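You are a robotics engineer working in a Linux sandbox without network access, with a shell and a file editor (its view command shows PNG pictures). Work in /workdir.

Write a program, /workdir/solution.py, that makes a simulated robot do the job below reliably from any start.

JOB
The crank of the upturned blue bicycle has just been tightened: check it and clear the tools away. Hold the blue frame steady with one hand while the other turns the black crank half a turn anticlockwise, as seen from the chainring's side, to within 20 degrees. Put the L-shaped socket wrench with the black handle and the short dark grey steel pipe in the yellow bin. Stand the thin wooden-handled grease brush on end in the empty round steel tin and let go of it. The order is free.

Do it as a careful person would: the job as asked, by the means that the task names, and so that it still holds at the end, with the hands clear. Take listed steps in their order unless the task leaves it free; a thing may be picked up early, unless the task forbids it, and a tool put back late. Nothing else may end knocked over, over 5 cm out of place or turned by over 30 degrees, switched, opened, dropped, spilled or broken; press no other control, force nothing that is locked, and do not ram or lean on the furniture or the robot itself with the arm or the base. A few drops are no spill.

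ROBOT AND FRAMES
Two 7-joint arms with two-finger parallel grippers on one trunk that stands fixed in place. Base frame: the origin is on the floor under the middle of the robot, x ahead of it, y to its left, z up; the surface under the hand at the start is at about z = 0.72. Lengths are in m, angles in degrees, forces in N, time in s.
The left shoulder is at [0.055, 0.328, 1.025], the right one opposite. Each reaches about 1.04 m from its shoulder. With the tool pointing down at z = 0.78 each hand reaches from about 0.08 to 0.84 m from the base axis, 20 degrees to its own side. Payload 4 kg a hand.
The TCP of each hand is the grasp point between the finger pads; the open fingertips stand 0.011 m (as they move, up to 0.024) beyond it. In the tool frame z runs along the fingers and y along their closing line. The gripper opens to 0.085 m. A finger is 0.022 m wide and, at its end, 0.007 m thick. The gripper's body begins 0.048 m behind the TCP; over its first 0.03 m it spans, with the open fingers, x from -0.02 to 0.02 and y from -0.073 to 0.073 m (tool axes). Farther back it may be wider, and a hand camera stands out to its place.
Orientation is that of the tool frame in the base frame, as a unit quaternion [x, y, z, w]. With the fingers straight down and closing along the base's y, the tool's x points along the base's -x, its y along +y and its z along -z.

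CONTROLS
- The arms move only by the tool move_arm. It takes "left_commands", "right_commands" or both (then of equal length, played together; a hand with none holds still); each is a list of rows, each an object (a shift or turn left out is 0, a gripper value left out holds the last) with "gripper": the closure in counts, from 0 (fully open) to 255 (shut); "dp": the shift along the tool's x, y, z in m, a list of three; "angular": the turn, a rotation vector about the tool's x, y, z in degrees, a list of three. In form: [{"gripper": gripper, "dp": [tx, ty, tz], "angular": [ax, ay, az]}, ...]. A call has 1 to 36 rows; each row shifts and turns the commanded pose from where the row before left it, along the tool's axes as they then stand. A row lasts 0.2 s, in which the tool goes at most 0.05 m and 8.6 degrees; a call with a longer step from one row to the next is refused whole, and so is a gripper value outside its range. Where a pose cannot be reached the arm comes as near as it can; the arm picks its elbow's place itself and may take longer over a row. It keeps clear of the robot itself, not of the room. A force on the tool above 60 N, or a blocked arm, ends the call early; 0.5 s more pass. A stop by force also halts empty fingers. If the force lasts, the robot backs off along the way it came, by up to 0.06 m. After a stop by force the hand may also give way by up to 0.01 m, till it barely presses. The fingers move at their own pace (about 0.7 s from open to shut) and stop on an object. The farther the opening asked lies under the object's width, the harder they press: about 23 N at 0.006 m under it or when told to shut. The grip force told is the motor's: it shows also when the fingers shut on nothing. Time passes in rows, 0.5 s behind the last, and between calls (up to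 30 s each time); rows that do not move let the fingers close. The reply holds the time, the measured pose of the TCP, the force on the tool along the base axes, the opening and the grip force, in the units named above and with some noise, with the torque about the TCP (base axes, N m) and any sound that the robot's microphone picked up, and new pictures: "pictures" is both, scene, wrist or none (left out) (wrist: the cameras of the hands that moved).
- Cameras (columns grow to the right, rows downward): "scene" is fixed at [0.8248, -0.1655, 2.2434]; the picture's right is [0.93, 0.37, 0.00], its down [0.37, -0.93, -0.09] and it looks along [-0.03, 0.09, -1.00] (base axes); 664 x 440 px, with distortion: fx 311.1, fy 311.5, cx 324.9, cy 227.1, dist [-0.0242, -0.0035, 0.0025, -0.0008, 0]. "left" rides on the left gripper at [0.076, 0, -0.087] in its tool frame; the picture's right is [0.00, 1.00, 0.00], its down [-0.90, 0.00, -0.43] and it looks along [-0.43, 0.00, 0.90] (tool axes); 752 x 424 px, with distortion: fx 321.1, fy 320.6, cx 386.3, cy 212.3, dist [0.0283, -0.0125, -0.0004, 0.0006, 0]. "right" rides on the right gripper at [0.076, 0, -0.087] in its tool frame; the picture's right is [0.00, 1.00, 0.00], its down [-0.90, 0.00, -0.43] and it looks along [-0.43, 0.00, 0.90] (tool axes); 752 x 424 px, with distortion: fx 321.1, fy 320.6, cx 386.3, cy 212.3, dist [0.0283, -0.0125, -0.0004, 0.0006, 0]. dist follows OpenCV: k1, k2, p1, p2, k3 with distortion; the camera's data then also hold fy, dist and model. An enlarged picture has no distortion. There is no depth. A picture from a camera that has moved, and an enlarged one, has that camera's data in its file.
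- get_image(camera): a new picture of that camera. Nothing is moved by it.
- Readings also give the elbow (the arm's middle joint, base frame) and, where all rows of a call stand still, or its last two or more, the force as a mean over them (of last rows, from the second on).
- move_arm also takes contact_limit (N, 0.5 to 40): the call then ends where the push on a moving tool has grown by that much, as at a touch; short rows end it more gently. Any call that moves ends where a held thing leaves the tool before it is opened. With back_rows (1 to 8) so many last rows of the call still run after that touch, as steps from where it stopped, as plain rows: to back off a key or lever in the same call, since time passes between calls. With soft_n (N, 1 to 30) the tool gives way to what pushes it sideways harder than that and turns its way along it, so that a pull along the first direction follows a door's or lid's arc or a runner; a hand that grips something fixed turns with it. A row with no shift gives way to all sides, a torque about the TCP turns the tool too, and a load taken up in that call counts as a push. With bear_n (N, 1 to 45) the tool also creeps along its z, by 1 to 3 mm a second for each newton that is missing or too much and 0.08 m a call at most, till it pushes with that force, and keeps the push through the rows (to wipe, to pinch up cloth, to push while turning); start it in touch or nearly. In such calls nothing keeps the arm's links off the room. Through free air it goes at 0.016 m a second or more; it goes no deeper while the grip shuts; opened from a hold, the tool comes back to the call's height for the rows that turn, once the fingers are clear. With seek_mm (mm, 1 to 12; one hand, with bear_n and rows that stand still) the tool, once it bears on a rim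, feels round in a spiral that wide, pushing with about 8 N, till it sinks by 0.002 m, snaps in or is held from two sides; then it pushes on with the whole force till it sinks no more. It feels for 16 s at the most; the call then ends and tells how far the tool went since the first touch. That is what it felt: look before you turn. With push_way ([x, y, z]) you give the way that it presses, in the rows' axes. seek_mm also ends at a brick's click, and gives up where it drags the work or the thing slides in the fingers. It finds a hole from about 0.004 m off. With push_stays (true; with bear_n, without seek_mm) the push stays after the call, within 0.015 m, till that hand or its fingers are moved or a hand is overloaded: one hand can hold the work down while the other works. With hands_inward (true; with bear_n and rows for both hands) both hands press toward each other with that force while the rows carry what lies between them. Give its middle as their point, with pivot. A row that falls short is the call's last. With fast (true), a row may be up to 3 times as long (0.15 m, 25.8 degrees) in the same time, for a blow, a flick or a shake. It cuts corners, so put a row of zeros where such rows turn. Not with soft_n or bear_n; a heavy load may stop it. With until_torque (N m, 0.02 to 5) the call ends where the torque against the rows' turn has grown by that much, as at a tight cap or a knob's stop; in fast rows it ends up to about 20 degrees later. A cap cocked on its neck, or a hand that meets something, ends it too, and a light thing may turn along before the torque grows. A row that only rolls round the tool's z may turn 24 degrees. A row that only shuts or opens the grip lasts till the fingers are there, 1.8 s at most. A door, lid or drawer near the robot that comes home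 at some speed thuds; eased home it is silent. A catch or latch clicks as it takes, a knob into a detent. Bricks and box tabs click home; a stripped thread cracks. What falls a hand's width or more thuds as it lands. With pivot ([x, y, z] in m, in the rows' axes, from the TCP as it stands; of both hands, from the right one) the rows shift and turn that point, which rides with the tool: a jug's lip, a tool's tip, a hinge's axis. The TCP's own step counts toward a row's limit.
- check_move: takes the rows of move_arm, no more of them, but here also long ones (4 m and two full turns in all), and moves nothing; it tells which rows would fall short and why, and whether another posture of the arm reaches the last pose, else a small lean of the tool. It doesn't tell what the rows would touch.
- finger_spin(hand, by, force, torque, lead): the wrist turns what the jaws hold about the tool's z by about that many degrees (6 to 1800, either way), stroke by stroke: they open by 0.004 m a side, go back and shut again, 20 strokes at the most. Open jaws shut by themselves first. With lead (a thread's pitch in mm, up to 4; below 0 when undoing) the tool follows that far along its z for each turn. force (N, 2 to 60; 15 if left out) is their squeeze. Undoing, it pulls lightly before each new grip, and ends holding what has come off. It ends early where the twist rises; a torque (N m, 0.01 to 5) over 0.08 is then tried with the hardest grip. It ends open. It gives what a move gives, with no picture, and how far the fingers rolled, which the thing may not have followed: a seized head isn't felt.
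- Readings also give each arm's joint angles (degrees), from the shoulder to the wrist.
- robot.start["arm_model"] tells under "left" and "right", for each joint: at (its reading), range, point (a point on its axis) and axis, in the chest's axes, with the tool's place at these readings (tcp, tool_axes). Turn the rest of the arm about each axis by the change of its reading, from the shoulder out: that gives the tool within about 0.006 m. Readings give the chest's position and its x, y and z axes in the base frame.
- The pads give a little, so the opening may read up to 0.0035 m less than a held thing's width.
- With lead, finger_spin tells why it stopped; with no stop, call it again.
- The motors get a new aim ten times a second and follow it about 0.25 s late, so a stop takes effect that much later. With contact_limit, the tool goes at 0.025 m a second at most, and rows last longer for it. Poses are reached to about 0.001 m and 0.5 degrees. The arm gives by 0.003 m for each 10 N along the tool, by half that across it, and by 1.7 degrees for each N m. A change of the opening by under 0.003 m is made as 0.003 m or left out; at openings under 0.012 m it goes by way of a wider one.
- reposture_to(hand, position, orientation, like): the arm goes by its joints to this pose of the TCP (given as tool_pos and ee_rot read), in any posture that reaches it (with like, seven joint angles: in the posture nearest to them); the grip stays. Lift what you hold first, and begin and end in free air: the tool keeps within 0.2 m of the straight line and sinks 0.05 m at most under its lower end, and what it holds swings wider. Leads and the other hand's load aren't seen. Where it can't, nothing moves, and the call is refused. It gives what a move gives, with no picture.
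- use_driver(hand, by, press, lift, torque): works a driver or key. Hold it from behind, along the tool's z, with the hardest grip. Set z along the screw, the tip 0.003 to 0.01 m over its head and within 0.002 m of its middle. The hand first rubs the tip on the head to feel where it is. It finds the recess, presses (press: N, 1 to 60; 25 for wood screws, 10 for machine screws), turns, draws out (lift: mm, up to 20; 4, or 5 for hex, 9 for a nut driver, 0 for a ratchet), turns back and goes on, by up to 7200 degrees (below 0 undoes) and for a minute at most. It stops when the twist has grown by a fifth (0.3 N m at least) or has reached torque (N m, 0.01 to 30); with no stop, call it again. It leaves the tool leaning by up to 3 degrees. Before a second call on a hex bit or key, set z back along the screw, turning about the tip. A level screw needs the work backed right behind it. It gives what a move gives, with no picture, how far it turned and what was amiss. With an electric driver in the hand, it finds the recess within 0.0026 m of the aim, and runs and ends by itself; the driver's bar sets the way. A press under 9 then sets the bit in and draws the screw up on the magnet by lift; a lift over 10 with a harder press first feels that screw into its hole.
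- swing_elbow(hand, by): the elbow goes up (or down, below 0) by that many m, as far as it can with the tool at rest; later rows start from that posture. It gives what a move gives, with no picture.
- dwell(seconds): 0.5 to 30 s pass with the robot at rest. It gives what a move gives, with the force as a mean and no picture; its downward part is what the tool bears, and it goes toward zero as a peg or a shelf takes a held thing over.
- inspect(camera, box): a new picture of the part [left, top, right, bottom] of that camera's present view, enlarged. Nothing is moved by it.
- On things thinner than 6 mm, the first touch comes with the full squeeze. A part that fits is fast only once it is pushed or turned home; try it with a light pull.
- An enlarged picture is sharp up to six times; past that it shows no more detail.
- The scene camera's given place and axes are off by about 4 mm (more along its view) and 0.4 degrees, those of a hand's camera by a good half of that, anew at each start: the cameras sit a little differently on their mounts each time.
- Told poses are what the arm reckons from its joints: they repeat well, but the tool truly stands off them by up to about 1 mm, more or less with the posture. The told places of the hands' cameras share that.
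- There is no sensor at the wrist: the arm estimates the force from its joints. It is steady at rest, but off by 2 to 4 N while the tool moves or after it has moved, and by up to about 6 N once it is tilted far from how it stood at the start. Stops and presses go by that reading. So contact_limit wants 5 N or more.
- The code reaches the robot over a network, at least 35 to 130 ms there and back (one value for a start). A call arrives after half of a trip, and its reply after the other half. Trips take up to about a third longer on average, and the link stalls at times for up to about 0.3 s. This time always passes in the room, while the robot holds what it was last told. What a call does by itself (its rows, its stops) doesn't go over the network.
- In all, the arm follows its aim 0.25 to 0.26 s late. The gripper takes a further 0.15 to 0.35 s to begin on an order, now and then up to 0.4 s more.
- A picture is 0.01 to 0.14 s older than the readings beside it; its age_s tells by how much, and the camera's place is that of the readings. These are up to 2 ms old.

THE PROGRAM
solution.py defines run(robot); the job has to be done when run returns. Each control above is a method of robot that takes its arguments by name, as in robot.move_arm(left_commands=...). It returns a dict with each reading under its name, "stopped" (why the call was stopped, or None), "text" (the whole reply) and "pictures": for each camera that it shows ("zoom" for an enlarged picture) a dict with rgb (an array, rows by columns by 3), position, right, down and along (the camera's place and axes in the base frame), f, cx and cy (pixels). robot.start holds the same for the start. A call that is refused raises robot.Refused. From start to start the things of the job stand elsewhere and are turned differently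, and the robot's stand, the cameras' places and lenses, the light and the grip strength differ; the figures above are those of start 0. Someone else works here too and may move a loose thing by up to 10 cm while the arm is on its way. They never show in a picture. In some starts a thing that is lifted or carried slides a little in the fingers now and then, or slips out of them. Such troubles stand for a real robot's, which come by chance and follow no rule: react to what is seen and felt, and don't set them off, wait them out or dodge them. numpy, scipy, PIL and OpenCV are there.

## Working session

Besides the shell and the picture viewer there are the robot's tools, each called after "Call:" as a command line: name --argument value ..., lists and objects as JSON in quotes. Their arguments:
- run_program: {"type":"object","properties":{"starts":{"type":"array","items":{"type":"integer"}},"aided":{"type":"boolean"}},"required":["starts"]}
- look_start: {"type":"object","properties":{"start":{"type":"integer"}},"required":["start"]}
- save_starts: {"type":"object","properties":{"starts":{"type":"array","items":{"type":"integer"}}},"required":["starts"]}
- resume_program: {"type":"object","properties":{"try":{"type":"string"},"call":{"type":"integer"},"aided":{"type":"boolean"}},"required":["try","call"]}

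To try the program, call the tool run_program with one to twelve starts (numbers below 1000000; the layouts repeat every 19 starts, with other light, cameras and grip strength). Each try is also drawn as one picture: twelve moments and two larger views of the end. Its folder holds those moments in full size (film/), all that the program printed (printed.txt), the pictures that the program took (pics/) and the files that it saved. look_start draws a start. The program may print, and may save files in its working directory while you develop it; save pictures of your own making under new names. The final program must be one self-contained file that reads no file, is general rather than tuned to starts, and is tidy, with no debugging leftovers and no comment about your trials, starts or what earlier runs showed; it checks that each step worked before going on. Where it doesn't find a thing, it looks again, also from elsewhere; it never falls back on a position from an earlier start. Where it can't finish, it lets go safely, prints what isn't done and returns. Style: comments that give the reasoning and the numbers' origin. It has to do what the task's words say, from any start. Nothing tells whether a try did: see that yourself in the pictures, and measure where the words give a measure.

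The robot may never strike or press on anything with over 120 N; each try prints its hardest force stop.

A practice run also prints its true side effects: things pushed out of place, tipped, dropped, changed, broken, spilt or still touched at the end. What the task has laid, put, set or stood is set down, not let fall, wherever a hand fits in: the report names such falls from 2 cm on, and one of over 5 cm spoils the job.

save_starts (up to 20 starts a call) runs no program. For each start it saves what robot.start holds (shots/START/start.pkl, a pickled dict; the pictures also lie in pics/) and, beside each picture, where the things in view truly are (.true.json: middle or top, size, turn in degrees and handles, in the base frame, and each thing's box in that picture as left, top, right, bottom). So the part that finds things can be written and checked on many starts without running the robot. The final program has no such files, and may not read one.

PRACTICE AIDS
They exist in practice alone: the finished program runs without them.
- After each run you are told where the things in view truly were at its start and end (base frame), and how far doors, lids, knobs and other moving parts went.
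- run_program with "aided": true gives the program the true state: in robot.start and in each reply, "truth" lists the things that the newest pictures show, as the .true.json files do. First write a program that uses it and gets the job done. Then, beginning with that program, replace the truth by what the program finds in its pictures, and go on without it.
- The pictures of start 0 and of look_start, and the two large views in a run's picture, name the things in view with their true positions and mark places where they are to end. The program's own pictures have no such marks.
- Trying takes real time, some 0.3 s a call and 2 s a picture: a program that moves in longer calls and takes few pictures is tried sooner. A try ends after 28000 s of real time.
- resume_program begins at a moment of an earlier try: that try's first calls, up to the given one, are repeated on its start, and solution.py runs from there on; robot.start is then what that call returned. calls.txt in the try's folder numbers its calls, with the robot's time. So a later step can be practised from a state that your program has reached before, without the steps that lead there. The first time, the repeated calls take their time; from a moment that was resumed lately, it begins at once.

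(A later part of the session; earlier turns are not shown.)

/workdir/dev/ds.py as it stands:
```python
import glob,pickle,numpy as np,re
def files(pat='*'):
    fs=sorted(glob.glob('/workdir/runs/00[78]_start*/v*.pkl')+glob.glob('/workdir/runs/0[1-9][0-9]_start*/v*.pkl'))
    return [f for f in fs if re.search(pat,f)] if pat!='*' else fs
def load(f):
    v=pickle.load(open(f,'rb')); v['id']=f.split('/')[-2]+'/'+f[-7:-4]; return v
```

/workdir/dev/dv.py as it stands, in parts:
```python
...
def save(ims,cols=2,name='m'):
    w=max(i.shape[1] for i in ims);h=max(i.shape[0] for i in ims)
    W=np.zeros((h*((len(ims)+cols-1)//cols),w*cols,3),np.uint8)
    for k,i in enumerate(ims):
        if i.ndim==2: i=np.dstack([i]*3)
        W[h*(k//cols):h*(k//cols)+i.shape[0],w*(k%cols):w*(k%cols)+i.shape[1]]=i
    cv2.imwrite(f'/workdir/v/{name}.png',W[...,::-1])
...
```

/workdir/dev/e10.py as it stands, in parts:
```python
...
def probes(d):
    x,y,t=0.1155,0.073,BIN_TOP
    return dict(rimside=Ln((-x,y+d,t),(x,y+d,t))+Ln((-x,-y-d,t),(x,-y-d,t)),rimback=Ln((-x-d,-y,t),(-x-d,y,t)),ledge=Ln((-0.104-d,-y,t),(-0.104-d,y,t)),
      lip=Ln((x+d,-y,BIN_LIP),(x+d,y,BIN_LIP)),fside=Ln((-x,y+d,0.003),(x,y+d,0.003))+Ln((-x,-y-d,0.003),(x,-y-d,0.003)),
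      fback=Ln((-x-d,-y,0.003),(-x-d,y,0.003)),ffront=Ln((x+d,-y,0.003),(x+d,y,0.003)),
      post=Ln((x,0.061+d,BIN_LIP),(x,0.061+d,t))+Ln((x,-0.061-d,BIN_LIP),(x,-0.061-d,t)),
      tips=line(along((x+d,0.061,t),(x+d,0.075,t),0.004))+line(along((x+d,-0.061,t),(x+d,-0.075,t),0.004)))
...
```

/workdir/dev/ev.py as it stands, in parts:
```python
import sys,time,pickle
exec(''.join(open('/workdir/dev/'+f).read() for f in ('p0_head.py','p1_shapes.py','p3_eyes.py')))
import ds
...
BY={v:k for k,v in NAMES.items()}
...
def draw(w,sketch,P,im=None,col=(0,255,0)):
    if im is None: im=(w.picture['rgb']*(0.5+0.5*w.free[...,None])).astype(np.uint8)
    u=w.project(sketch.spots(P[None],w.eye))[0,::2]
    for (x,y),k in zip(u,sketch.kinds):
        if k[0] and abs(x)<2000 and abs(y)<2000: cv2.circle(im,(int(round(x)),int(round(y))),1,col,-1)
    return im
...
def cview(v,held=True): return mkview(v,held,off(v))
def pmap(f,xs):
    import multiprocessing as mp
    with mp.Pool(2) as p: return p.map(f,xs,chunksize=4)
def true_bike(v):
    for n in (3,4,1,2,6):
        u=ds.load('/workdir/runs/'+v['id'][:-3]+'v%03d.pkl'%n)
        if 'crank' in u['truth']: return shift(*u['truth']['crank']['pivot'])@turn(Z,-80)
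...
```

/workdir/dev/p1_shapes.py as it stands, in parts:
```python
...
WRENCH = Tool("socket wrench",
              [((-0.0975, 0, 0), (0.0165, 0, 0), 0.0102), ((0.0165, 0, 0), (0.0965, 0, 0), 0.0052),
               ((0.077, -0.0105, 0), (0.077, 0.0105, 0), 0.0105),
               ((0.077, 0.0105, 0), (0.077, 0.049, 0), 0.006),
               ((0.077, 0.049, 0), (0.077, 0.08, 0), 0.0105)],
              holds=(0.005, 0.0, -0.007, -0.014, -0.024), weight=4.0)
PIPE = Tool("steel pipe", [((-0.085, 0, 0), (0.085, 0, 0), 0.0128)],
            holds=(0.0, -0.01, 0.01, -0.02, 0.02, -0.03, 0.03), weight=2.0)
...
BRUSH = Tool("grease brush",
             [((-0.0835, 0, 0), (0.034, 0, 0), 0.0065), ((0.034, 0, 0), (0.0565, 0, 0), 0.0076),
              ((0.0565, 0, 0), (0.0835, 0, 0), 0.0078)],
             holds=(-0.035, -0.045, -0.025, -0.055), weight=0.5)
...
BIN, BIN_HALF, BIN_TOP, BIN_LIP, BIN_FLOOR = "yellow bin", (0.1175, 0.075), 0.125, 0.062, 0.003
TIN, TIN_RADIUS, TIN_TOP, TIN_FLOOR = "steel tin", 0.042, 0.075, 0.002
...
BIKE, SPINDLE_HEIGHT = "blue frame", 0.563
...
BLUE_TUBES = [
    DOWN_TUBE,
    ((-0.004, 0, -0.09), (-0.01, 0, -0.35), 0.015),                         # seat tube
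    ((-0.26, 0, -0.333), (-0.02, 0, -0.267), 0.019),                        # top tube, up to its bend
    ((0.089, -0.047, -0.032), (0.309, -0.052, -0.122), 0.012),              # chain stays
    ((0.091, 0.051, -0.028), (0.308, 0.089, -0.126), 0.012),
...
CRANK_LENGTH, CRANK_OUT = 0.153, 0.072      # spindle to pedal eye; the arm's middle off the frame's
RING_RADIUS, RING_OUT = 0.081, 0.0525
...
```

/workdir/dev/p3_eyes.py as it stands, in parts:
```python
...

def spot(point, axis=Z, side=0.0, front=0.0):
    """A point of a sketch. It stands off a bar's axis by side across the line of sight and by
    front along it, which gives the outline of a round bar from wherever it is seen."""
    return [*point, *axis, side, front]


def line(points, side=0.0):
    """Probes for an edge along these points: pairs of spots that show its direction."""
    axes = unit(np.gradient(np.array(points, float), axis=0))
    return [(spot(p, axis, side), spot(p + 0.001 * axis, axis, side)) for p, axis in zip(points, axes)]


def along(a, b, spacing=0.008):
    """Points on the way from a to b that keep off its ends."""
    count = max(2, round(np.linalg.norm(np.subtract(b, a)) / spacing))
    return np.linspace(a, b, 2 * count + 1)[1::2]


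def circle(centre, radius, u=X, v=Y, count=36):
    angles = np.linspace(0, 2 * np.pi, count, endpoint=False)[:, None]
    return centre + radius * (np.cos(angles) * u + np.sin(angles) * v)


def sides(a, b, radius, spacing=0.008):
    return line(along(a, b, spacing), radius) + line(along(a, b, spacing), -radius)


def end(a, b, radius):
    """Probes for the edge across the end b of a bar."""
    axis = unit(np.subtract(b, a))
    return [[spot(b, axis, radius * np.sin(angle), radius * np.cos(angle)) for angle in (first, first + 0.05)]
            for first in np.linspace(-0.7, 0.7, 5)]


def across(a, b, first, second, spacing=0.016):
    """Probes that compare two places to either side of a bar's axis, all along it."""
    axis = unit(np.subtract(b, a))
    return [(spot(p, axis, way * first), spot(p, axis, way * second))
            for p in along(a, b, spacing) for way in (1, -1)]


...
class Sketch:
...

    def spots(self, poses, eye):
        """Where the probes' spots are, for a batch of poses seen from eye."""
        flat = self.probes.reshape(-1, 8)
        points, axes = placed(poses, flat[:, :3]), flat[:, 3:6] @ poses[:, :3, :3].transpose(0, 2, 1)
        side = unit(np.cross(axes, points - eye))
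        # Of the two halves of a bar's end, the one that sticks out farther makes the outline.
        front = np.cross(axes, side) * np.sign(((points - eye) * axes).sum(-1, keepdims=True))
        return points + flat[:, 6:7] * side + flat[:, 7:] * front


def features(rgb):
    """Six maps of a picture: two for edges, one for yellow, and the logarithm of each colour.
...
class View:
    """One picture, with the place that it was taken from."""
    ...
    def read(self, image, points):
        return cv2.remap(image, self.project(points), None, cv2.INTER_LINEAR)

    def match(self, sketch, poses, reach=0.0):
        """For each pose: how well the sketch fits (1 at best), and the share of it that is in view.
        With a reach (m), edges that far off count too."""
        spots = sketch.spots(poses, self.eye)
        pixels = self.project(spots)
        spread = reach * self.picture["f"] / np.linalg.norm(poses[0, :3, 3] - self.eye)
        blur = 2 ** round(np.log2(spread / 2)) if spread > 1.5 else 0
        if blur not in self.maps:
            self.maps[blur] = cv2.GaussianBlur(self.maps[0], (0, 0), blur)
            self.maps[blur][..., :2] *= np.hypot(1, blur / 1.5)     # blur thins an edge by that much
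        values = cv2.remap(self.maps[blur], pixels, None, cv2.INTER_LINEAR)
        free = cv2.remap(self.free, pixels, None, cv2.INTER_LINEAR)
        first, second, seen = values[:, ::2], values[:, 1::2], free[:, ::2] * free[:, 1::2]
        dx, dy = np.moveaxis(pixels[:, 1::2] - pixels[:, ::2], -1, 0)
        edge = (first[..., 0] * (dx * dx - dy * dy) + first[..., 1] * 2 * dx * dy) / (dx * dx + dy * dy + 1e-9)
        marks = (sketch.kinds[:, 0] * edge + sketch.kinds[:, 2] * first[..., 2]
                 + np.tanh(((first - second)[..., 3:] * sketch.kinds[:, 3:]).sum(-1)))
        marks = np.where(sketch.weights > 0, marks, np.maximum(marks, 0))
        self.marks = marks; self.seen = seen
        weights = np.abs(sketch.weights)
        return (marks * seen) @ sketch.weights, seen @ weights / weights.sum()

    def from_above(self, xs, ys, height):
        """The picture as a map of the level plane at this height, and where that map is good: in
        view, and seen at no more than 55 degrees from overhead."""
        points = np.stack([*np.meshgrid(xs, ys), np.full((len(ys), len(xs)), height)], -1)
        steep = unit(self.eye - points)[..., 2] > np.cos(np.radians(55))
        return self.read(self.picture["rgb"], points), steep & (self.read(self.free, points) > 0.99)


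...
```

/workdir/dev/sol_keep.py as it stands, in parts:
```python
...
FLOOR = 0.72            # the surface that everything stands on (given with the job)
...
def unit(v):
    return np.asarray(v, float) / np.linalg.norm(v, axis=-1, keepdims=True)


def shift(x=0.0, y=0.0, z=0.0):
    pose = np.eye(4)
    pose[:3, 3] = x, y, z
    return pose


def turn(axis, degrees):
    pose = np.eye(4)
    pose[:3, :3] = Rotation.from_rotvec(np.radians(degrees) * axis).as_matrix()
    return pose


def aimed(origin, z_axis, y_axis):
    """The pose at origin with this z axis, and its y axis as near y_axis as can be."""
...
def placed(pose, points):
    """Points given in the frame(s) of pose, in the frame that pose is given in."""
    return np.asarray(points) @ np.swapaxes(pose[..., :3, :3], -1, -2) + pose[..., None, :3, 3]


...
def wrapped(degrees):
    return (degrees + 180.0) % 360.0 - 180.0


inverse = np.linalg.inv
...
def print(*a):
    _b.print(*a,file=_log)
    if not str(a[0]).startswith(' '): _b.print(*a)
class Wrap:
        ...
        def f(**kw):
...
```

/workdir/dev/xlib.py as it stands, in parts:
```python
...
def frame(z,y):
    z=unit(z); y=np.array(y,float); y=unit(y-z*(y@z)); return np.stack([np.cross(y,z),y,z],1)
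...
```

View /workdir/v/m.png

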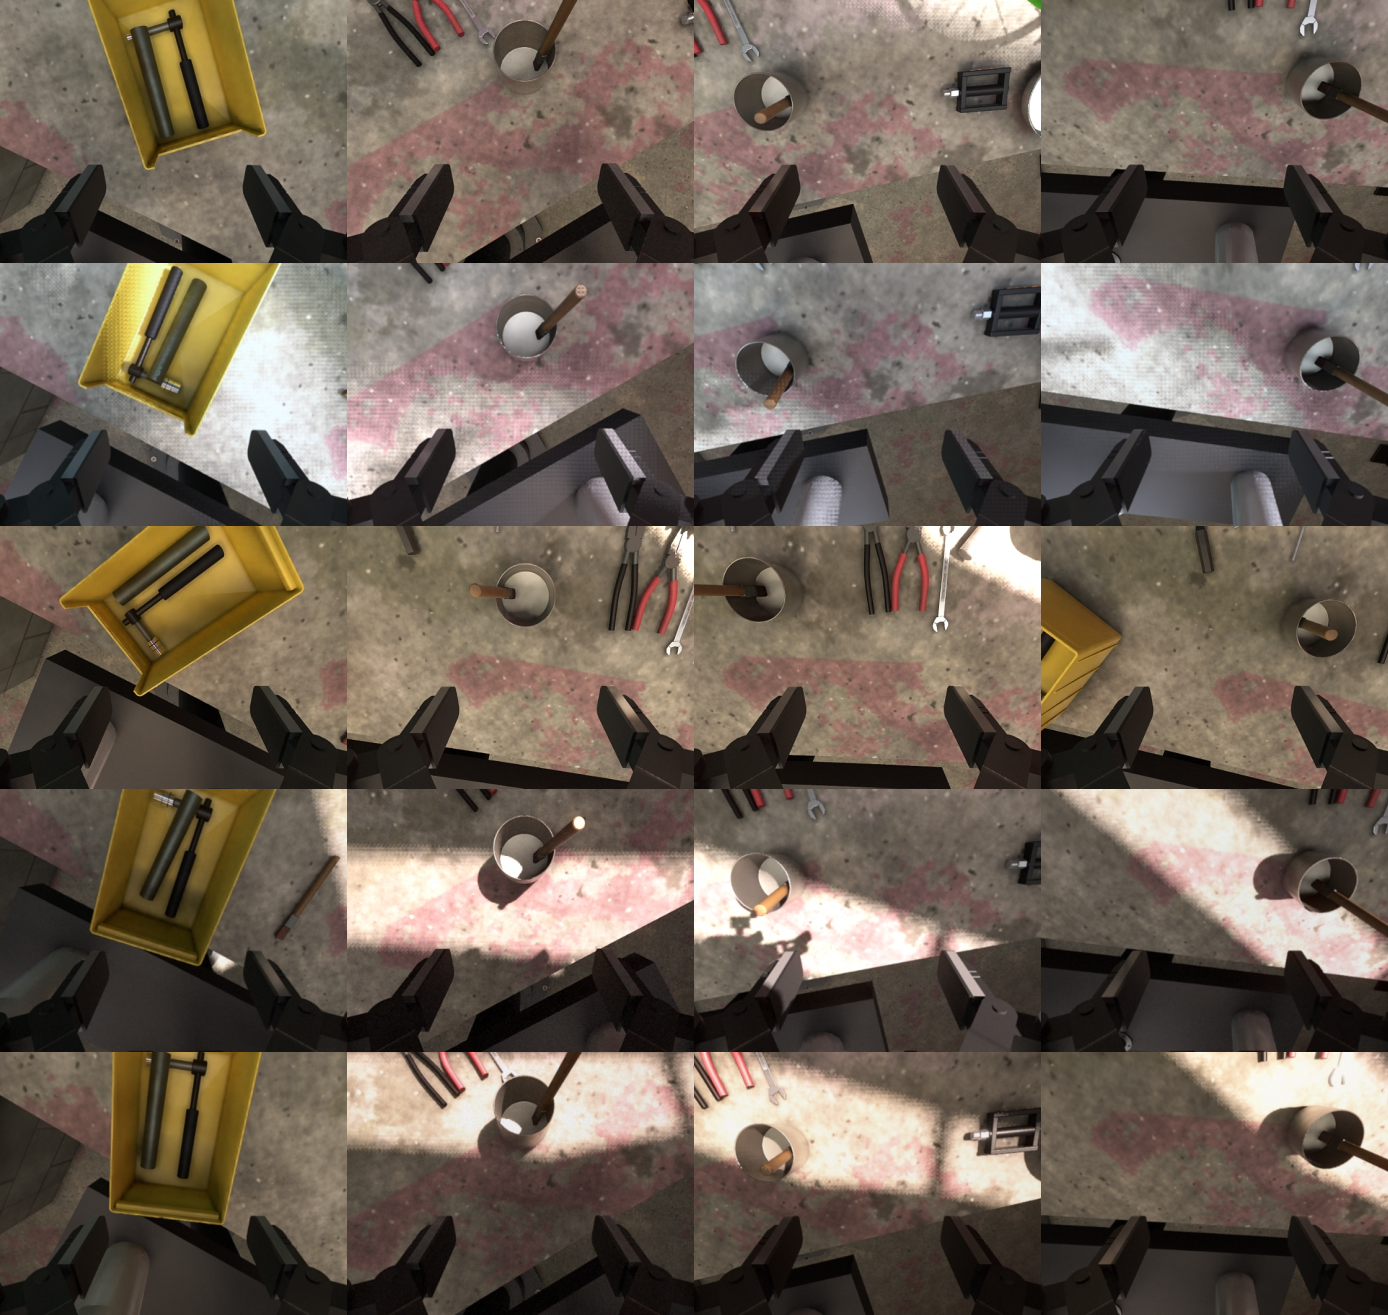

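```bash
cd /workdir/dev; cp p3_eyes.py p3_eyes_v1.py; python3 - <<'E'
s=open('p3_eyes.py').read()
head=s[:s.index('def spot(')]
cat=head+'''def spot(point, axis=Z, side=0.0, front=0.0):
    """A point of a sketch. It stands off a bar's axis by side across the line of sight and by
    front along it, which gives the outline of a round bar from wherever it is seen."""
    return [*point, *axis, side, front]


def line(points, side=0.0):
    """Probes for an edge along these points: pairs of spots that show its direction."""
    axes = unit(np.gradient(np.array(points, float), axis=0))
    return [(spot(p, axis, side), spot(p + 0.001 * axis, axis, side)) for p, axis in zip(points, axes)]


def along(a, b, spacing=0.008):
    """Points on the way from a to b that keep off its ends."""
    count = max(2, round(np.linalg.norm(np.subtract(b, a)) / spacing))
    return np.linspace(a, b, 2 * count + 1)[1::2]


def circle(centre, radius, upright=False, count=36):
    """Points round a circle in the x-y plane or, if upright, in the x-z plane."""
    angles = np.linspace(0, 2 * np.pi, count, endpoint=False)[:, None]
    return centre + radius * (np.cos(angles) * X + np.sin(angles) * (Z if upright else Y))


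def radial(centre, first, second, upright=False, count=24):
    """Probes that compare two circles about one centre."""
    circles = [circle(centre, radius, upright, count) for radius in (first, second)]
    return [(spot(a), spot(b)) for a, b in zip(*circles)]


def sides(a, b, radius, spacing=0.008):
    """Probes for the two long edges of a round bar."""
    return line(along(a, b, spacing), radius) + line(along(a, b, spacing), -radius)


def end(a, b, radius):
    """Probes for the edge across the end b of a bar."""
    axis = unit(np.subtract(b, a))
    return [[spot(b, axis, radius * np.sin(angle), radius * np.cos(angle))
             for angle in (first, first + 0.05)] for first in np.linspace(-0.7, 0.7, 5)]


def beyond(a, b, radius):
    """Probes for sides that go on past the end b: a sign of something longer than the bar."""
    axis = unit(np.subtract(b, a))
    return sides(b + 0.008 * axis, b + 0.032 * axis, radius)


def across(a, b, first, second, spacing=0.016):
    """Probes that compare two places to either side of a bar's axis, all along it."""
    axis = unit(np.subtract(b, a))
    return [(spot(p, axis, way * first), spot(p, axis, way * second))
            for p in along(a, b, spacing) for way in (1, -1)]


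def flanks(a, b, radius):
    """Probes that compare a bar with what lies to its left and right."""
    return across(a, b, radius / 2, radius + 0.004)


# What a probe asks for, as weights on the maps that features() makes: an edge, yellow, or that its
# first spot be darker, warmer, greener or bluer than its second. A step in the logarithm of the
# colours by one over the weight counts as plain to see.
EDGE, YELLOW = np.eye(6)[[0, 2]]
DARKER, WARMER, GREENER, BLUER = np.array(
    [(0, 0, 0, 0, -5, 0), (0, 0, 0, 7, 0, -7), (0, 0, 0, -14, 14, 0), (0, 0, 0, -3, -3, 6)])
GRAIN = 0.014           # the floor's own speckle makes edges up to about this strong
UNSEEN = 0.3            # what a hidden probe counts for: about as much as a look-alike gets


class Sketch:
    """How a thing looks: parts of (weight, kind, probes), in the thing's own frame. A part with
    a negative weight is something that must not be there."""

    def __init__(self, *parts):
        self.probes = np.array([probe for _, _, probes in parts for probe in probes])
        self.kinds = np.array([kind for _, kind, probes in parts for _ in probes])
        self.weights = np.array([weight / len(probes) for weight, _, probes in parts for _ in probes])
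        self.weights /= self.weights[self.weights > 0].sum()
        self.part = np.array([k for k, (_, _, probes) in enumerate(parts) for _ in probes])  # DEV

'''
a=s.index('    def spots(self'); b=s.index('    def from_above(')
mid=s[a:b].replace("        self.marks = marks; self.seen = seen\n","        self.marks = marks; self.seen = seen  # DEV\n")
cat+=mid+'''    def from_above(self, image, xs, ys, height):
        """An image in the picture's pixels as a map of the level plane at this height, and where
        that map is good: in view, and seen at no more than 55 degrees from overhead."""
        points = np.stack([*np.meshgrid(xs, ys), np.full((len(ys), len(xs)), height)], -1)
        steep = unit(self.eye - points)[..., 2] > np.cos(np.radians(55))
        return self.read(image, points), steep & (self.read(self.free, points) > 0.99)


def merits(views, sketch, poses, reach=0.0):
    """For each pose: how well the sketch fits the views as a whole, and the share that is in view."""
    batches = np.array_split(np.asarray(poses), 1 + len(poses) // 1000)     # to spare memory
    scores, shares = np.mean([np.hstack([view.match(sketch, batch, reach) for batch in batches])
                              for view in views], axis=0)
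    return scores + UNSEEN * (1 - shares), shares


def likeliest(views, sketch, poses, reach, count):
    return np.asarray(poses)[np.argsort(-merits(views, sketch, poses, reach)[0])[:count]]


def fit(views, sketch, poses, steps, halvings=5):
    """Shift and turn each of the poses, in its own frame and by ever smaller steps (x, y, z, and
    degrees about them), to where the sketch fits the views best. The worse half drops out after
    each round. Returns the best pose, its merit, and the share of the sketch that is in view."""
    poses = np.array(poses)
    begun = poses[:, :3, 3]
    ways = np.array(list(itertools.product(*[(0, -step, step) if step else (0,) for step in steps])))
    for level in range(halvings):
        moves = np.tile(np.eye(4), (len(ways), 1, 1))
        moves[:, :3, 3] = ways[:, :3] / 2 ** level
        moves[:, :3, :3] = Rotation.from_rotvec(ways[:, 3:] / 2 ** level, degrees=True).as_matrix()
        reach = max(steps[:3]) / 2 ** level if level < halvings - 1 else 0
        for _ in range(6):
            trials = poses[:, None] @ moves
            worth, shares = np.reshape(merits(views, sketch, trials.reshape(-1, 4, 4), reach),
                                       (2, len(poses), -1))
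            # A shift has to be worth something, so that a pose stays as it is in any direction
            # that the picture says nothing about.
            moved = np.linalg.norm(trials[..., :3, 3] - begun[:, None], axis=-1) / max(steps[:3])
            index = np.arange(len(poses)), (worth - 0.01 * moved).argmax(1)
            poses = trials[index]
            if not index[1].any():
                break
        order = np.argsort(-worth[index])[:max(len(poses) // 2, 3)]
        poses, begun, worth, shares = (a[order] for a in (poses, begun, worth[index], shares[index]))
    return poses[0], worth[0], shares[0]


def convincing(merit, share, needed):
    """Whether the part of a sketch that is in view fits as well as needed."""
    return merit - UNSEEN * (1 - share) > needed * share


# ---------------------------------------------------------------- what lies on the floor

def sketch_wrench():
    (butt, neck, radius), (_, _, thin), _, shank, socket = WRENCH.bars
    handle, shaft = (neck, butt, radius), (neck, (0.066, 0, 0), thin)
    return Sketch((2.5, EDGE, sides(*handle)), (1.5, EDGE, sides(*shaft)),
                  (1.5, EDGE, sides(*shank)), (1, EDGE, sides(*socket)),
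                  (0.6, EDGE, end(*handle)), (0.4, EDGE, end(*socket)),
                  (1.5, DARKER / 2, flanks(*handle) + flanks(*shaft)),
                  (-1, EDGE, beyond(*handle)), (-1, EDGE, sides(*shaft[:2], radius)),
                  (-2, YELLOW, across(neck, butt, 0.003, 0)))


def sketch_pipe():
    (a, b, radius), = PIPE.bars
    # Unlike its shadow it is greenish, and darker at its sides than along its middle.
    return Sketch((4, EDGE, sides(a, b, radius)), (2, EDGE, end(a, b, radius) + end(b, a, radius)),
                  (1, DARKER, across(a, b, radius - 0.002, radius + 0.002)),
                  (1, DARKER, across(a, b, radius - 0.002, 0.002)), (2, GREENER, flanks(a, b, radius)),
                  (-2, EDGE, beyond(a, b, radius) + beyond(b, a, radius)))


def sketch_brush():
    (butt, neck, radius), ferrule, bristles = BRUSH.bars
    handle = neck, butt, radius
    # The bare metal of the ferrule, between wood and reddish bristles, tells which end is which.
    band = [(spot(x * X), spot(0.046 * X)) for x in (0.022, 0.07)]
    return Sketch((3, EDGE, sides(*handle)), (1.5, EDGE, sides(*ferrule) + sides(*bristles)),
                  (1, EDGE, end(*handle) + end(*bristles)), (2, WARMER, flanks(*handle)),
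                  (2, WARMER, band), (-1.5, EDGE, beyond(*handle) + beyond(*bristles)),
                  (-3, YELLOW, across(ferrule[0], bristles[1], 0.004, 0)))


def sketch_bin():
    def outline(x, y, z, corners):
        corners = np.multiply(corners, (x, y, z))
        return [probe for a, b in zip(corners, corners[1:]) for probe in line(along(a, b, 0.015))]

    rim, front = [(1, 1, 1), (-1, 1, 1), (-1, -1, 1), (1, -1, 1)], [(1, -1, 1), (1, 1, 1)]
    x, y = np.subtract(BIN_HALF, 0.002)
    # The side walls stand out beyond the low lip, which tells the front from the back.
    tips = [probe for side in (0.0715, -0.0715)
            for probe in line(along((0.09, side, BIN_TOP), (x, side, BIN_TOP)))]
    return Sketch((4, EDGE, outline(x, y, BIN_TOP, rim)), (1, EDGE, outline(x, y, BIN_LIP, front)),
                  (1.5, EDGE, outline(0.111, 0.069, BIN_FLOOR, rim + rim[:1])),
                  (1.5, YELLOW, outline(0.108, 0.065, BIN_TOP - 0.005, rim)), (1, YELLOW, tips))


def sketch_tin():
    # Rim and floor together tell it from lids and rings. A jar's lid of the same width has an
    # orange wall, too; the tin's is plain steel.
    return Sketch((3, EDGE, line(circle(TIN_TOP * Z, TIN_RADIUS - 0.001))),
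                  (2, EDGE, line(circle(TIN_FLOOR * Z, TIN_RADIUS - 0.0015))),
                  (-2, YELLOW, radial(TIN_TOP * Z, TIN_RADIUS - 0.003, 0)))


# For each thing: its sketch, and the merit that sets it apart from its look-alikes.
LOOKS = {WRENCH: (sketch_wrench(), 0.42), PIPE: (sketch_pipe(), 0.46), BRUSH: (sketch_brush(), 0.46),
         BIN: (sketch_bin(), 0.42), TIN: (sketch_tin(), 0.36)}


def guesses(view, sketch, resting, level, yaws, count=40):
    """The likeliest poses of a thing that has the pose resting when it is at the base's origin.
    The part of its sketch that lies level high in its own frame is slid over a map of that plane,
    at each yaw."""
    cell, half = 0.0025, 60
    xs, ys = np.arange(0.15, 1.05, cell), np.arange(-0.85, 0.85, cell)
    rgb, good = view.from_above(view.picture["rgb"], xs, ys, resting[2, 3] + level)
    if not good.any():
        return []
    left, top, width, height = cv2.boundingRect(good.astype(np.uint8))
    part = np.s_[top:top + height, left:left + width]
    maps = cv2.GaussianBlur(features(rgb[part])[..., :3] * good[part][..., None], (0, 0), 1.0)
    maps = cv2.copyMakeBorder(maps, half, half, half, half, cv2.BORDER_CONSTANT)
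    used = (np.abs(sketch.probes[:, 0, 2] - level) < 0.01) & sketch.kinds[:, :3].any(1)
    edge, _, yellow = sketch.kinds[used, :3].T
    found = []
    for yaw in yaws:
        spots = sketch.spots(turn(Z, yaw)[None] @ resting, 100 * Z)[0].reshape(-1, 2, 3)[used]
        dx, dy = unit(spots[:, 1, :2] - spots[:, 0, :2]).T
        wanted = np.column_stack([edge * (dx * dx - dy * dy), edge * 2 * dx * dy, yellow])
        score = np.zeros((height, width), np.float32)
        for (u, v), weights in zip((spots[:, 0, :2] / cell).round().astype(int) + half,
                                   wanted * sketch.weights[used, None]):
            score += cv2.transform(maps[v:v + height, u:u + width], weights[None])
        peaks = np.flatnonzero((score == cv2.dilate(score, np.ones((13, 13), np.uint8))) & (score > 0))
        found += [(score.flat[k], xs[left + k % width], ys[top + k // width], yaw)
                  for k in peaks[np.argsort(-score.flat[peaks])[:count]]]
    best = []
    for _, x, y, yaw in sorted(found, reverse=True):
        if all(np.hypot(x - a, y - b) > 0.015 or abs(wrapped(yaw - c)) > 12 for a, b, c in best):
            best.append((x, y, yaw))
            if len(best) == count:
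                break
    return [shift(x, y) @ turn(Z, yaw) @ resting for x, y, yaw in best]


def candidates(thing, view, near=None):
    sketch, needed = LOOKS[thing]
    steps = (0.004, 0.004, 0, 0, 0, 0 if thing == TIN else 3)
    resting = shift(z=FLOOR + (thing.radius if isinstance(thing, Tool) else 0))
    level, turns = {BIN: (BIN_TOP, 360), TIN: (TIN_TOP, 1), PIPE: (0, 180)}.get(thing, (0, 360))
    found = []
    for side_up in (0, 180) if thing is WRENCH else (0,):
        if poses := guesses(view, sketch, resting @ turn(X, side_up), level, range(0, turns, 5)):
            found.append(fit([view], sketch, poses, steps))
    if found: found=[max(found,key=lambda f:f[1])]
    else: found=[(np.eye(4),0,0)]
    # Once more from all round it: a shadow beside a thing is a second, poorer fit.
    def polish(pose):
        around = [pose @ shift(y=aside) @ turn(Z, yaw) for aside in (0, -0.006, 0.006) for yaw in (0, -4, 4)]
        return fit([view], sketch, around, np.divide(steps, 2), 4)
    found=[polish(found[0][0])]
    if near is not None: found.append(polish(near))
    return found


def sketch_standing_brush():
    """Only its handle shows over the tin's rim."""
    butt, _, radius = BRUSH.bars[0]
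    handle = (0, 0, 0), butt, radius
    return Sketch((3, EDGE, sides(*handle)), (0.7, EDGE, end(*handle)), (2, WARMER, flanks(*handle)))


def find_standing(view, tin):
    """The pose of the brush where it stands in the tin, or None."""
    room, length = TIN_RADIUS - BRUSH.radius, BRUSH.bars[-1][1][0]
    feet = [TIN_FLOOR * Z] + [*circle(TIN_FLOOR * Z, room / 2, count=6), *circle(TIN_FLOOR * Z, room, count=12)]
    poses = [tin @ aimed(foot, rim - foot, Y) @ turn(Y, 90) @ shift(-length)
             for foot in feet for rim in circle(TIN_TOP * Z, room, count=72)]
    sketch = sketch_standing_brush()
    return fit([view], sketch, likeliest([view], sketch, poses, 0.004, 12), (0, 0.002, 0.002, 0, 1, 1), 3)


def find_hold(tool, view, hand, hold):
    """How a tool lies in the fingers: it may have slid along itself, tipped between the pads or,
    if it is the wrench, rolled under the weight of its socket."""
    grip = inverse(hold)[0, 3]
    rolls = np.arange(-12, 13, 3) if tool is WRENCH else [0]
    changes = np.array(list(itertools.product(np.arange(-0.05, 0.051, 0.002), np.arange(-15, 16, 3), rolls)))
    turns = Rotation.from_euler("YX", changes[:, 1:], degrees=True)
    moves = np.tile(np.eye(4), (len(changes), 1, 1))
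    moves[:, :3, :3] = turns.as_matrix()
    moves[:, :3, 3] = grip * X + turns.apply((changes[:, :1] - grip) * X)
    worth, _ = merits([view], LOOKS[tool][0], hand @ hold @ moves, 0.0015)
    # A change has to show clearly in the picture to be believed.
    cost = np.minimum(np.abs(changes) @ (4, 0.006, 0.004), 0.1)
    k=(worth - cost).argmax()
    return hold @ moves[k], changes[k], worth[k], worth[np.abs(changes).sum(1).argmin()]


class FloorMap:
    """How crowded the floor is before the robot, by the edges in the latest picture of each spot."""

    CELL = 0.005
    XS, YS = np.arange(0.2, 0.8, CELL), np.arange(-0.4, 0.4, CELL)

    def __init__(self):
        self.edges = np.ones((len(self.YS), len(self.XS)), np.float32)      # unseen counts as full

    def add(self, view):
        strength = cv2.blur(np.linalg.norm(view.maps[0][..., :2], axis=-1), (15, 15))
        edges, good = view.from_above(strength, self.XS, self.YS, FLOOR)
        self.edges[good] = edges[good]

    def crowding(self, points):
        """For each row of points, the most edges within 0.03 m of any of them (0 to 1)."""
        cells = ((points[..., :2] - (self.XS[0], self.YS[0])) / self.CELL).astype(np.float32)
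        nearby = cv2.dilate(self.edges, np.ones((13, 13), np.uint8))
        return cv2.remap(nearby, cells, None, cv2.INTER_NEAREST, borderValue=1).max(1)


# ---------------------------------------------------------------- the bicycle

def sketch_frame():
    """The blue tubes, the black chainring and the bright bolt in its middle."""
    ring, bolt = -RING_OUT * Y, -0.078 * Y
    return Sketch((4, EDGE, [probe for tube in BLUE_TUBES for probe in sides(*tube, 0.02)]),
                  (3, BLUER, [probe for a, b, radius in BLUE_TUBES
                              for probe in across(a, b, 0, radius + 0.015, 0.04)]),
                  (3, EDGE, line(circle(ring, RING_RADIUS, True))),
                  (1.5, DARKER, radial(ring, RING_RADIUS - 0.008, RING_RADIUS + 0.008, True)),
                  (1, EDGE, line(circle(bolt, 0.0075, True, 12))),
                  (0.5, DARKER / 3, radial(bolt, 0.011, 0.003, True, 8)))


def sketch_crank():
    """The crank pointing along x: its arm, the pedal's eye, and the chainring's five bright bolts."""
    arm = (0.03, -CRANK_OUT, 0), (CRANK_LENGTH - 0.015, -CRANK_OUT, 0), 0.0105
    eye = np.array([CRANK_LENGTH, -0.0815, 0])
    bolts = placed(turn(Y, -20), circle(-0.055 * Y, 0.072, True, 5))
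    return Sketch((3, EDGE, sides(*arm)), (1.5, EDGE, line(circle(eye, 0.0155, True, 16))),
                  (2, DARKER / 2, across((RING_RADIUS, -CRANK_OUT, 0), arm[1], 0.007, 0.016)),
                  (1.5, DARKER / 2, [probe for bolt in bolts for probe in radial(bolt, 0.006, 0, True, 4)]))


def find_frame(views):
    """The bicycle's pose, anywhere within reach ahead with the chainring toward the robot, or None."""
    sketch = sketch_frame()
    places = np.array([shift(x, y, FLOOR + SPINDLE_HEIGHT) for x in np.arange(0.7, 1.25, 0.03)
                       for y in np.arange(-0.36, 0.4, 0.03)])
    poses = np.vstack([places @ turn(Z, yaw) for yaw in range(-126, -50, 6)])
    pose, merit, share = fit(views, sketch, likeliest(views, sketch, poses, 0.02, 16),
                             (0.012, 0.012, 0, 0, 0, 2))
    return pose if share > 0.6 and convincing(merit, share, 0.4) else None


def find_crank(views, bike):
    """From close by: the bicycle's exact pose and the crank's angle, or None."""
    bike, merit, share = fit(views, sketch_frame(), [bike], (0.004, 0.004, 0.004, 0, 0, 1), 4)
    angles = np.arange(0, 360, 0.5)
    worth, shares = merits(views, sketch_crank(), [bike @ turn(Y, -angle) for angle in angles])
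    best = worth.argmax()
    find_crank.dbg = worth[best], worth[np.abs(wrapped(angles - angles[best])) > 10].max()  # DEV
    if convincing(merit, share, 0.4) and convincing(worth[best], shares[best], 0.35):
        return bike, angles[best]
    return None


# ---------------------------------------------------------------- the hands' own cameras

def camera_offset(picture, hand):
    """A hand's camera sits some 3 mm off its told place. The open fingertips in its picture
    show by how much, in the tool's axes."""
    # The grey plate on the camera's side of each fingertip, and the far edge of its pad.
    corners = [(0.011, y, z) for y, z in ((0.044, -0.0264), (0.044, 0.008), (0.0493, 0.008), (0.0493, -0.0264))]
    edges = [*zip(corners, corners[1:] + corners[:1]), ((-0.0105, 0.0427, -0.022), (-0.0105, 0.0427, 0.004))]
    sketch = Sketch(*[(1, EDGE, line(along(a, b, 0.003) * (1, way, 1))) for a, b in edges for way in (1, -1)])
    near = [hand @ shift(*corner) for corner in itertools.product((-0.003, 0.003), repeat=3)]
    pose, merit, share = fit([View(picture)], sketch, near, (0.002, 0.002, 0.002, 0, 0, 0))
    return -(inverse(hand) @ pose)[:3, 3] if convincing(merit, share, 0.45) else np.zeros(3)
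'''
open('p3_eyes.py','w').write(cat)
E
cat >> ev.py <<'E'
SKETCHES={k:v[0] for k,v in LOOKS.items()}
def sc_of(m,sh): return (m-UNSEEN*(1-sh))/max(sh,0.01)
E
cat > e13.py <<'E'
from ev import *
import collections
def one(f):
    v=ds.load(f)
    if not v['held']: return []
    th=BY[v['held']]; w=cview(v,False); t=v['truth'].get(th.name); out=[]
    for d in (0,0.025):
        t0=time.process_time(); H,c,a,b=find_hold(th,w,v['hand'],v['hold']@shift(d)); t0=time.process_time()-t0
        e=placed(inverse(v['hand']@H),[t['centre']])[0]-((0,0.0345,0) if th is WRENCH else 0) if t else np.zeros(3)
        out.append((th.name,v['tag'].split('<')[0],d,v['id'],c[0]*1000,c[1],c[2],a,b,*e*1000,t0))
    return out
R=sum(pmap(one,ds.files()),[]); pickle.dump(R,open('/tmp/e13.pkl','wb'))
G=collections.defaultdict(list)
for r in R: G[r[0],r[2]].append(r)
np.set_printoptions(suppress=True,linewidth=200)
for k,rs in sorted(G.items()):
    a=np.array([r[4:] for r in rs]); o=np.argsort(-np.abs(a[:,5])-np.abs(a[:,1]))
    print(k,len(rs)); print(np.percentile(a,[0,5,50,95,100],axis=0).round(2)); print([(rs[i][1],rs[i][3],a[i,[0,1,2,5]].round().tolist()) for i in o[:4]])
E
time python3 e13.py
```

```text
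('grease brush', 0) 157
[[-10.    -3.     0.     0.39   0.3   -5.89  -1.32  -4.67   0.02]
 [ -8.    -3.     0.     0.43   0.38  -4.58  -0.96  -3.56   0.02]
 [  2.     0.     0.     0.53   0.48  -1.21   0.1   -0.4    0.02]
 [  4.     6.     0.     0.61   0.57   7.59   1.35   4.53   0.02]
 [  6.     9.     0.     0.65   0.59  10.77   1.63   7.52   0.03]]
[('take', '008_start3/025', [4.0, 9.0, 0.0, -5.0]), ('take', '015_start36/035', [4.0, 9.0, 0.0, -3.0]), ('look_down', '015_start36/036', [4.0, 9.0, 0.0, -3.0]), ('carry', '008_start10/039', [4.0, 6.0, 0.0, -6.0])]
('grease brush', 0.025) 157
[[-38.   -15.     0.     0.39   0.11 -22.68  -1.32 -14.15   0.01]
 [-34.    -9.     0.     0.44   0.14  -7.13  -0.96  -5.57   0.02]
 [-22.     0.     0.     0.54   0.25  -3.17   0.1   -0.18   0.02]
 [-18.     9.6    0.     0.62   0.38   9.34   1.35   7.59   0.02]
 [ -4.    15.     0.     0.65   0.44  11.75   1.63  11.77   0.02]]
[('look_down', '015_start28/034', [-4.0, 15.0, 0.0, -23.0]), ('stand_in_tin', '010_start14/029', [-6.0, 12.0, 0.0, -19.0]), ('take', '015_start81/033', [-36.0, -15.0, 0.0, 10.0]), ('take', '010_start13/025', [-36.0, -15.0, 0.0, 9.0])]
('socket wrench', 0) 134
[[-12.    -6.    -3.     0.3    0.23 -32.71  -3.89  -7.66   0.2 ]
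 [ -2.7   -3.    -3.     0.33   0.24  -4.05  -1.97  -3.25   0.21]
 [  0.     0.     0.     0.43   0.37  -0.55  -0.43   0.21   0.23]
 [  4.     3.     6.     0.49   0.46   2.75   0.53   4.01   0.25]
 [ 32.    15.    12.     0.51   0.48  12.32   1.91  10.18   0.27]]
[('watch', '008_start10/022', [32.0, 15.0, 3.0, -33.0]), ('carry', '008_start10/021', [24.0, 12.0, 9.0, -24.0]), ('take', '008_start10/011', [-12.0, 0.0, 0.0, 12.0]), ('carry', '008_start10/012', [-10.0, 0.0, 6.0, 9.0])]
('socket wrench', 0.025) 134
[[-44.   -15.   -12.     0.32   0.14 -25.33  -4.33  -9.62   0.19]
 [-30.7   -6.    -9.     0.36   0.16 -21.04  -1.98  -6.27   0.2 ]
 [-24.     0.     0.     0.44   0.23  -1.22  -0.59   1.1    0.22]
 [ -5.3   15.     9.     0.5    0.28   4.88   0.44   7.03   0.24]
 [  0.    15.    12.     0.53   0.31  19.44   1.9   11.88   0.27]]
[('carry', '008_start10/021', [0.0, 12.0, 0.0, -25.0]), ('watch', '008_start10/022', [0.0, 12.0, 0.0, -25.0]), ('carry', '008_start10/018', [0.0, 6.0, 0.0, -25.0]), ('watch', '008_start10/019', [0.0, 6.0, 0.0, -25.0])]
('steel pipe', 0) 127
[[-6.   -3.    0.    0.34  0.31 -2.31 -1.98 -4.44  0.03]
 [-4.   -3.    0.    0.38  0.33 -1.63 -0.89 -2.95  0.03]
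 [ 0.    0.    0.    0.46  0.42  0.31 -0.05 -0.28  0.03]
 [ 2.    5.1   0.    0.51  0.49  4.13  2.13  0.78  0.03]
 [10.    9.    0.    0.55  0.51  6.89  3.32  1.65  0.04]]
[('lay_in_bin', '015_start48/029', [-6.0, 9.0, 0.0, 7.0]), ('carry', '015_start36/027', [10.0, 6.0, 0.0, -2.0]), ('watch', '015_start36/028', [2.0, 6.0, 0.0, -2.0]), ('carry', '015_start36/029', [2.0, 6.0, 0.0, -2.0])]
('steel pipe', 0.025) 127
[[-44.   -15.     0.     0.34   0.17 -27.6   -1.98  -4.44   0.02]
 [-42.2   -8.1    0.     0.38   0.22  -1.45  -0.89  -2.87   0.02]
 [-24.     3.     0.     0.46   0.27   0.49  -0.05  -0.3    0.03]
 [-22.     9.     0.     0.52   0.3   16.8    2.13   1.03   0.03]
 [  2.    12.     0.     0.57   0.45  19.93   3.32   2.32   0.03]]
[('lay_in_bin', '008_start10/033', [2.0, 0.0, 0.0, -28.0]), ('watch', '015_start88/028', [-38.0, -15.0, 0.0, 13.0]), ('carry', '015_start88/027', [-38.0, -15.0, 0.0, 13.0]), ('watch', '008_start10/032', [0.0, 0.0, 0.0, -26.0])]
real	0m44.875s
user	1m19.123s
sys	0m7.918s
```

```bash
cd /workdir/dev; cat > /tmp/a.py <<'E'
import sys; sys.path.insert(0,'/workdir/dev')
from ev import *
ims=[]
for i in ('008_start3/025','015_start36/035','015_start81/033','010_start13/025','008_start10/011','008_start10/022','015_start36/027','015_start88/028'):
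    v=ds.load('/workdir/runs/'+i.replace('/','/v')+'.pkl'); w=cview(v,False); th=BY[v['held']]
    im=(255*(w.picture['rgb']/255)**0.7).astype(np.uint8)
    im=draw(w,SKETCHES[th],v['hand']@v['hold'],im); t=v['truth'].get(th.name)
    print(i,(placed(inverse(v['hand']@v['hold']),[t['centre']])[0]*1000).round(1),t['tilt'],t['size'] if 'size' in t else t)
    ims.append(cv2.resize(im[:,290:480] if th is not WRENCH else im[:,140:480],None,fx=1.6,fy=1.6))
save([np.hstack(ims[:4]),np.hstack(ims[4:])],1)
E
python3 /tmp/a.py
```

```text
008_start3/025 [-0.2 -0.4 -0.2] 8 [0.167, 0.017, 0.014]
015_start36/035 [ 1.1  0.7 -0.7] 3 [0.167, 0.017, 0.014]
015_start81/033 [ 0.4 -0.5 -0.6] 6 [0.167, 0.017, 0.014]
010_start13/025 [-0.2  0.3  0.1] 5 [0.167, 0.017, 0.014]
008_start10/011 [ 0.3 33.6 -3.2] 96 [0.195, 0.021, 0.09]
008_start10/022 [ 0.3 34.4 -0.3] 89 [0.195, 0.021, 0.09]
015_start36/027 [ 7.5  0.3 -3.7] 26 [0.17, 0.025, 0.025]
015_start88/028 [-0.4 -0.4 -0.6] 24 [0.17, 0.025, 0.025]
```

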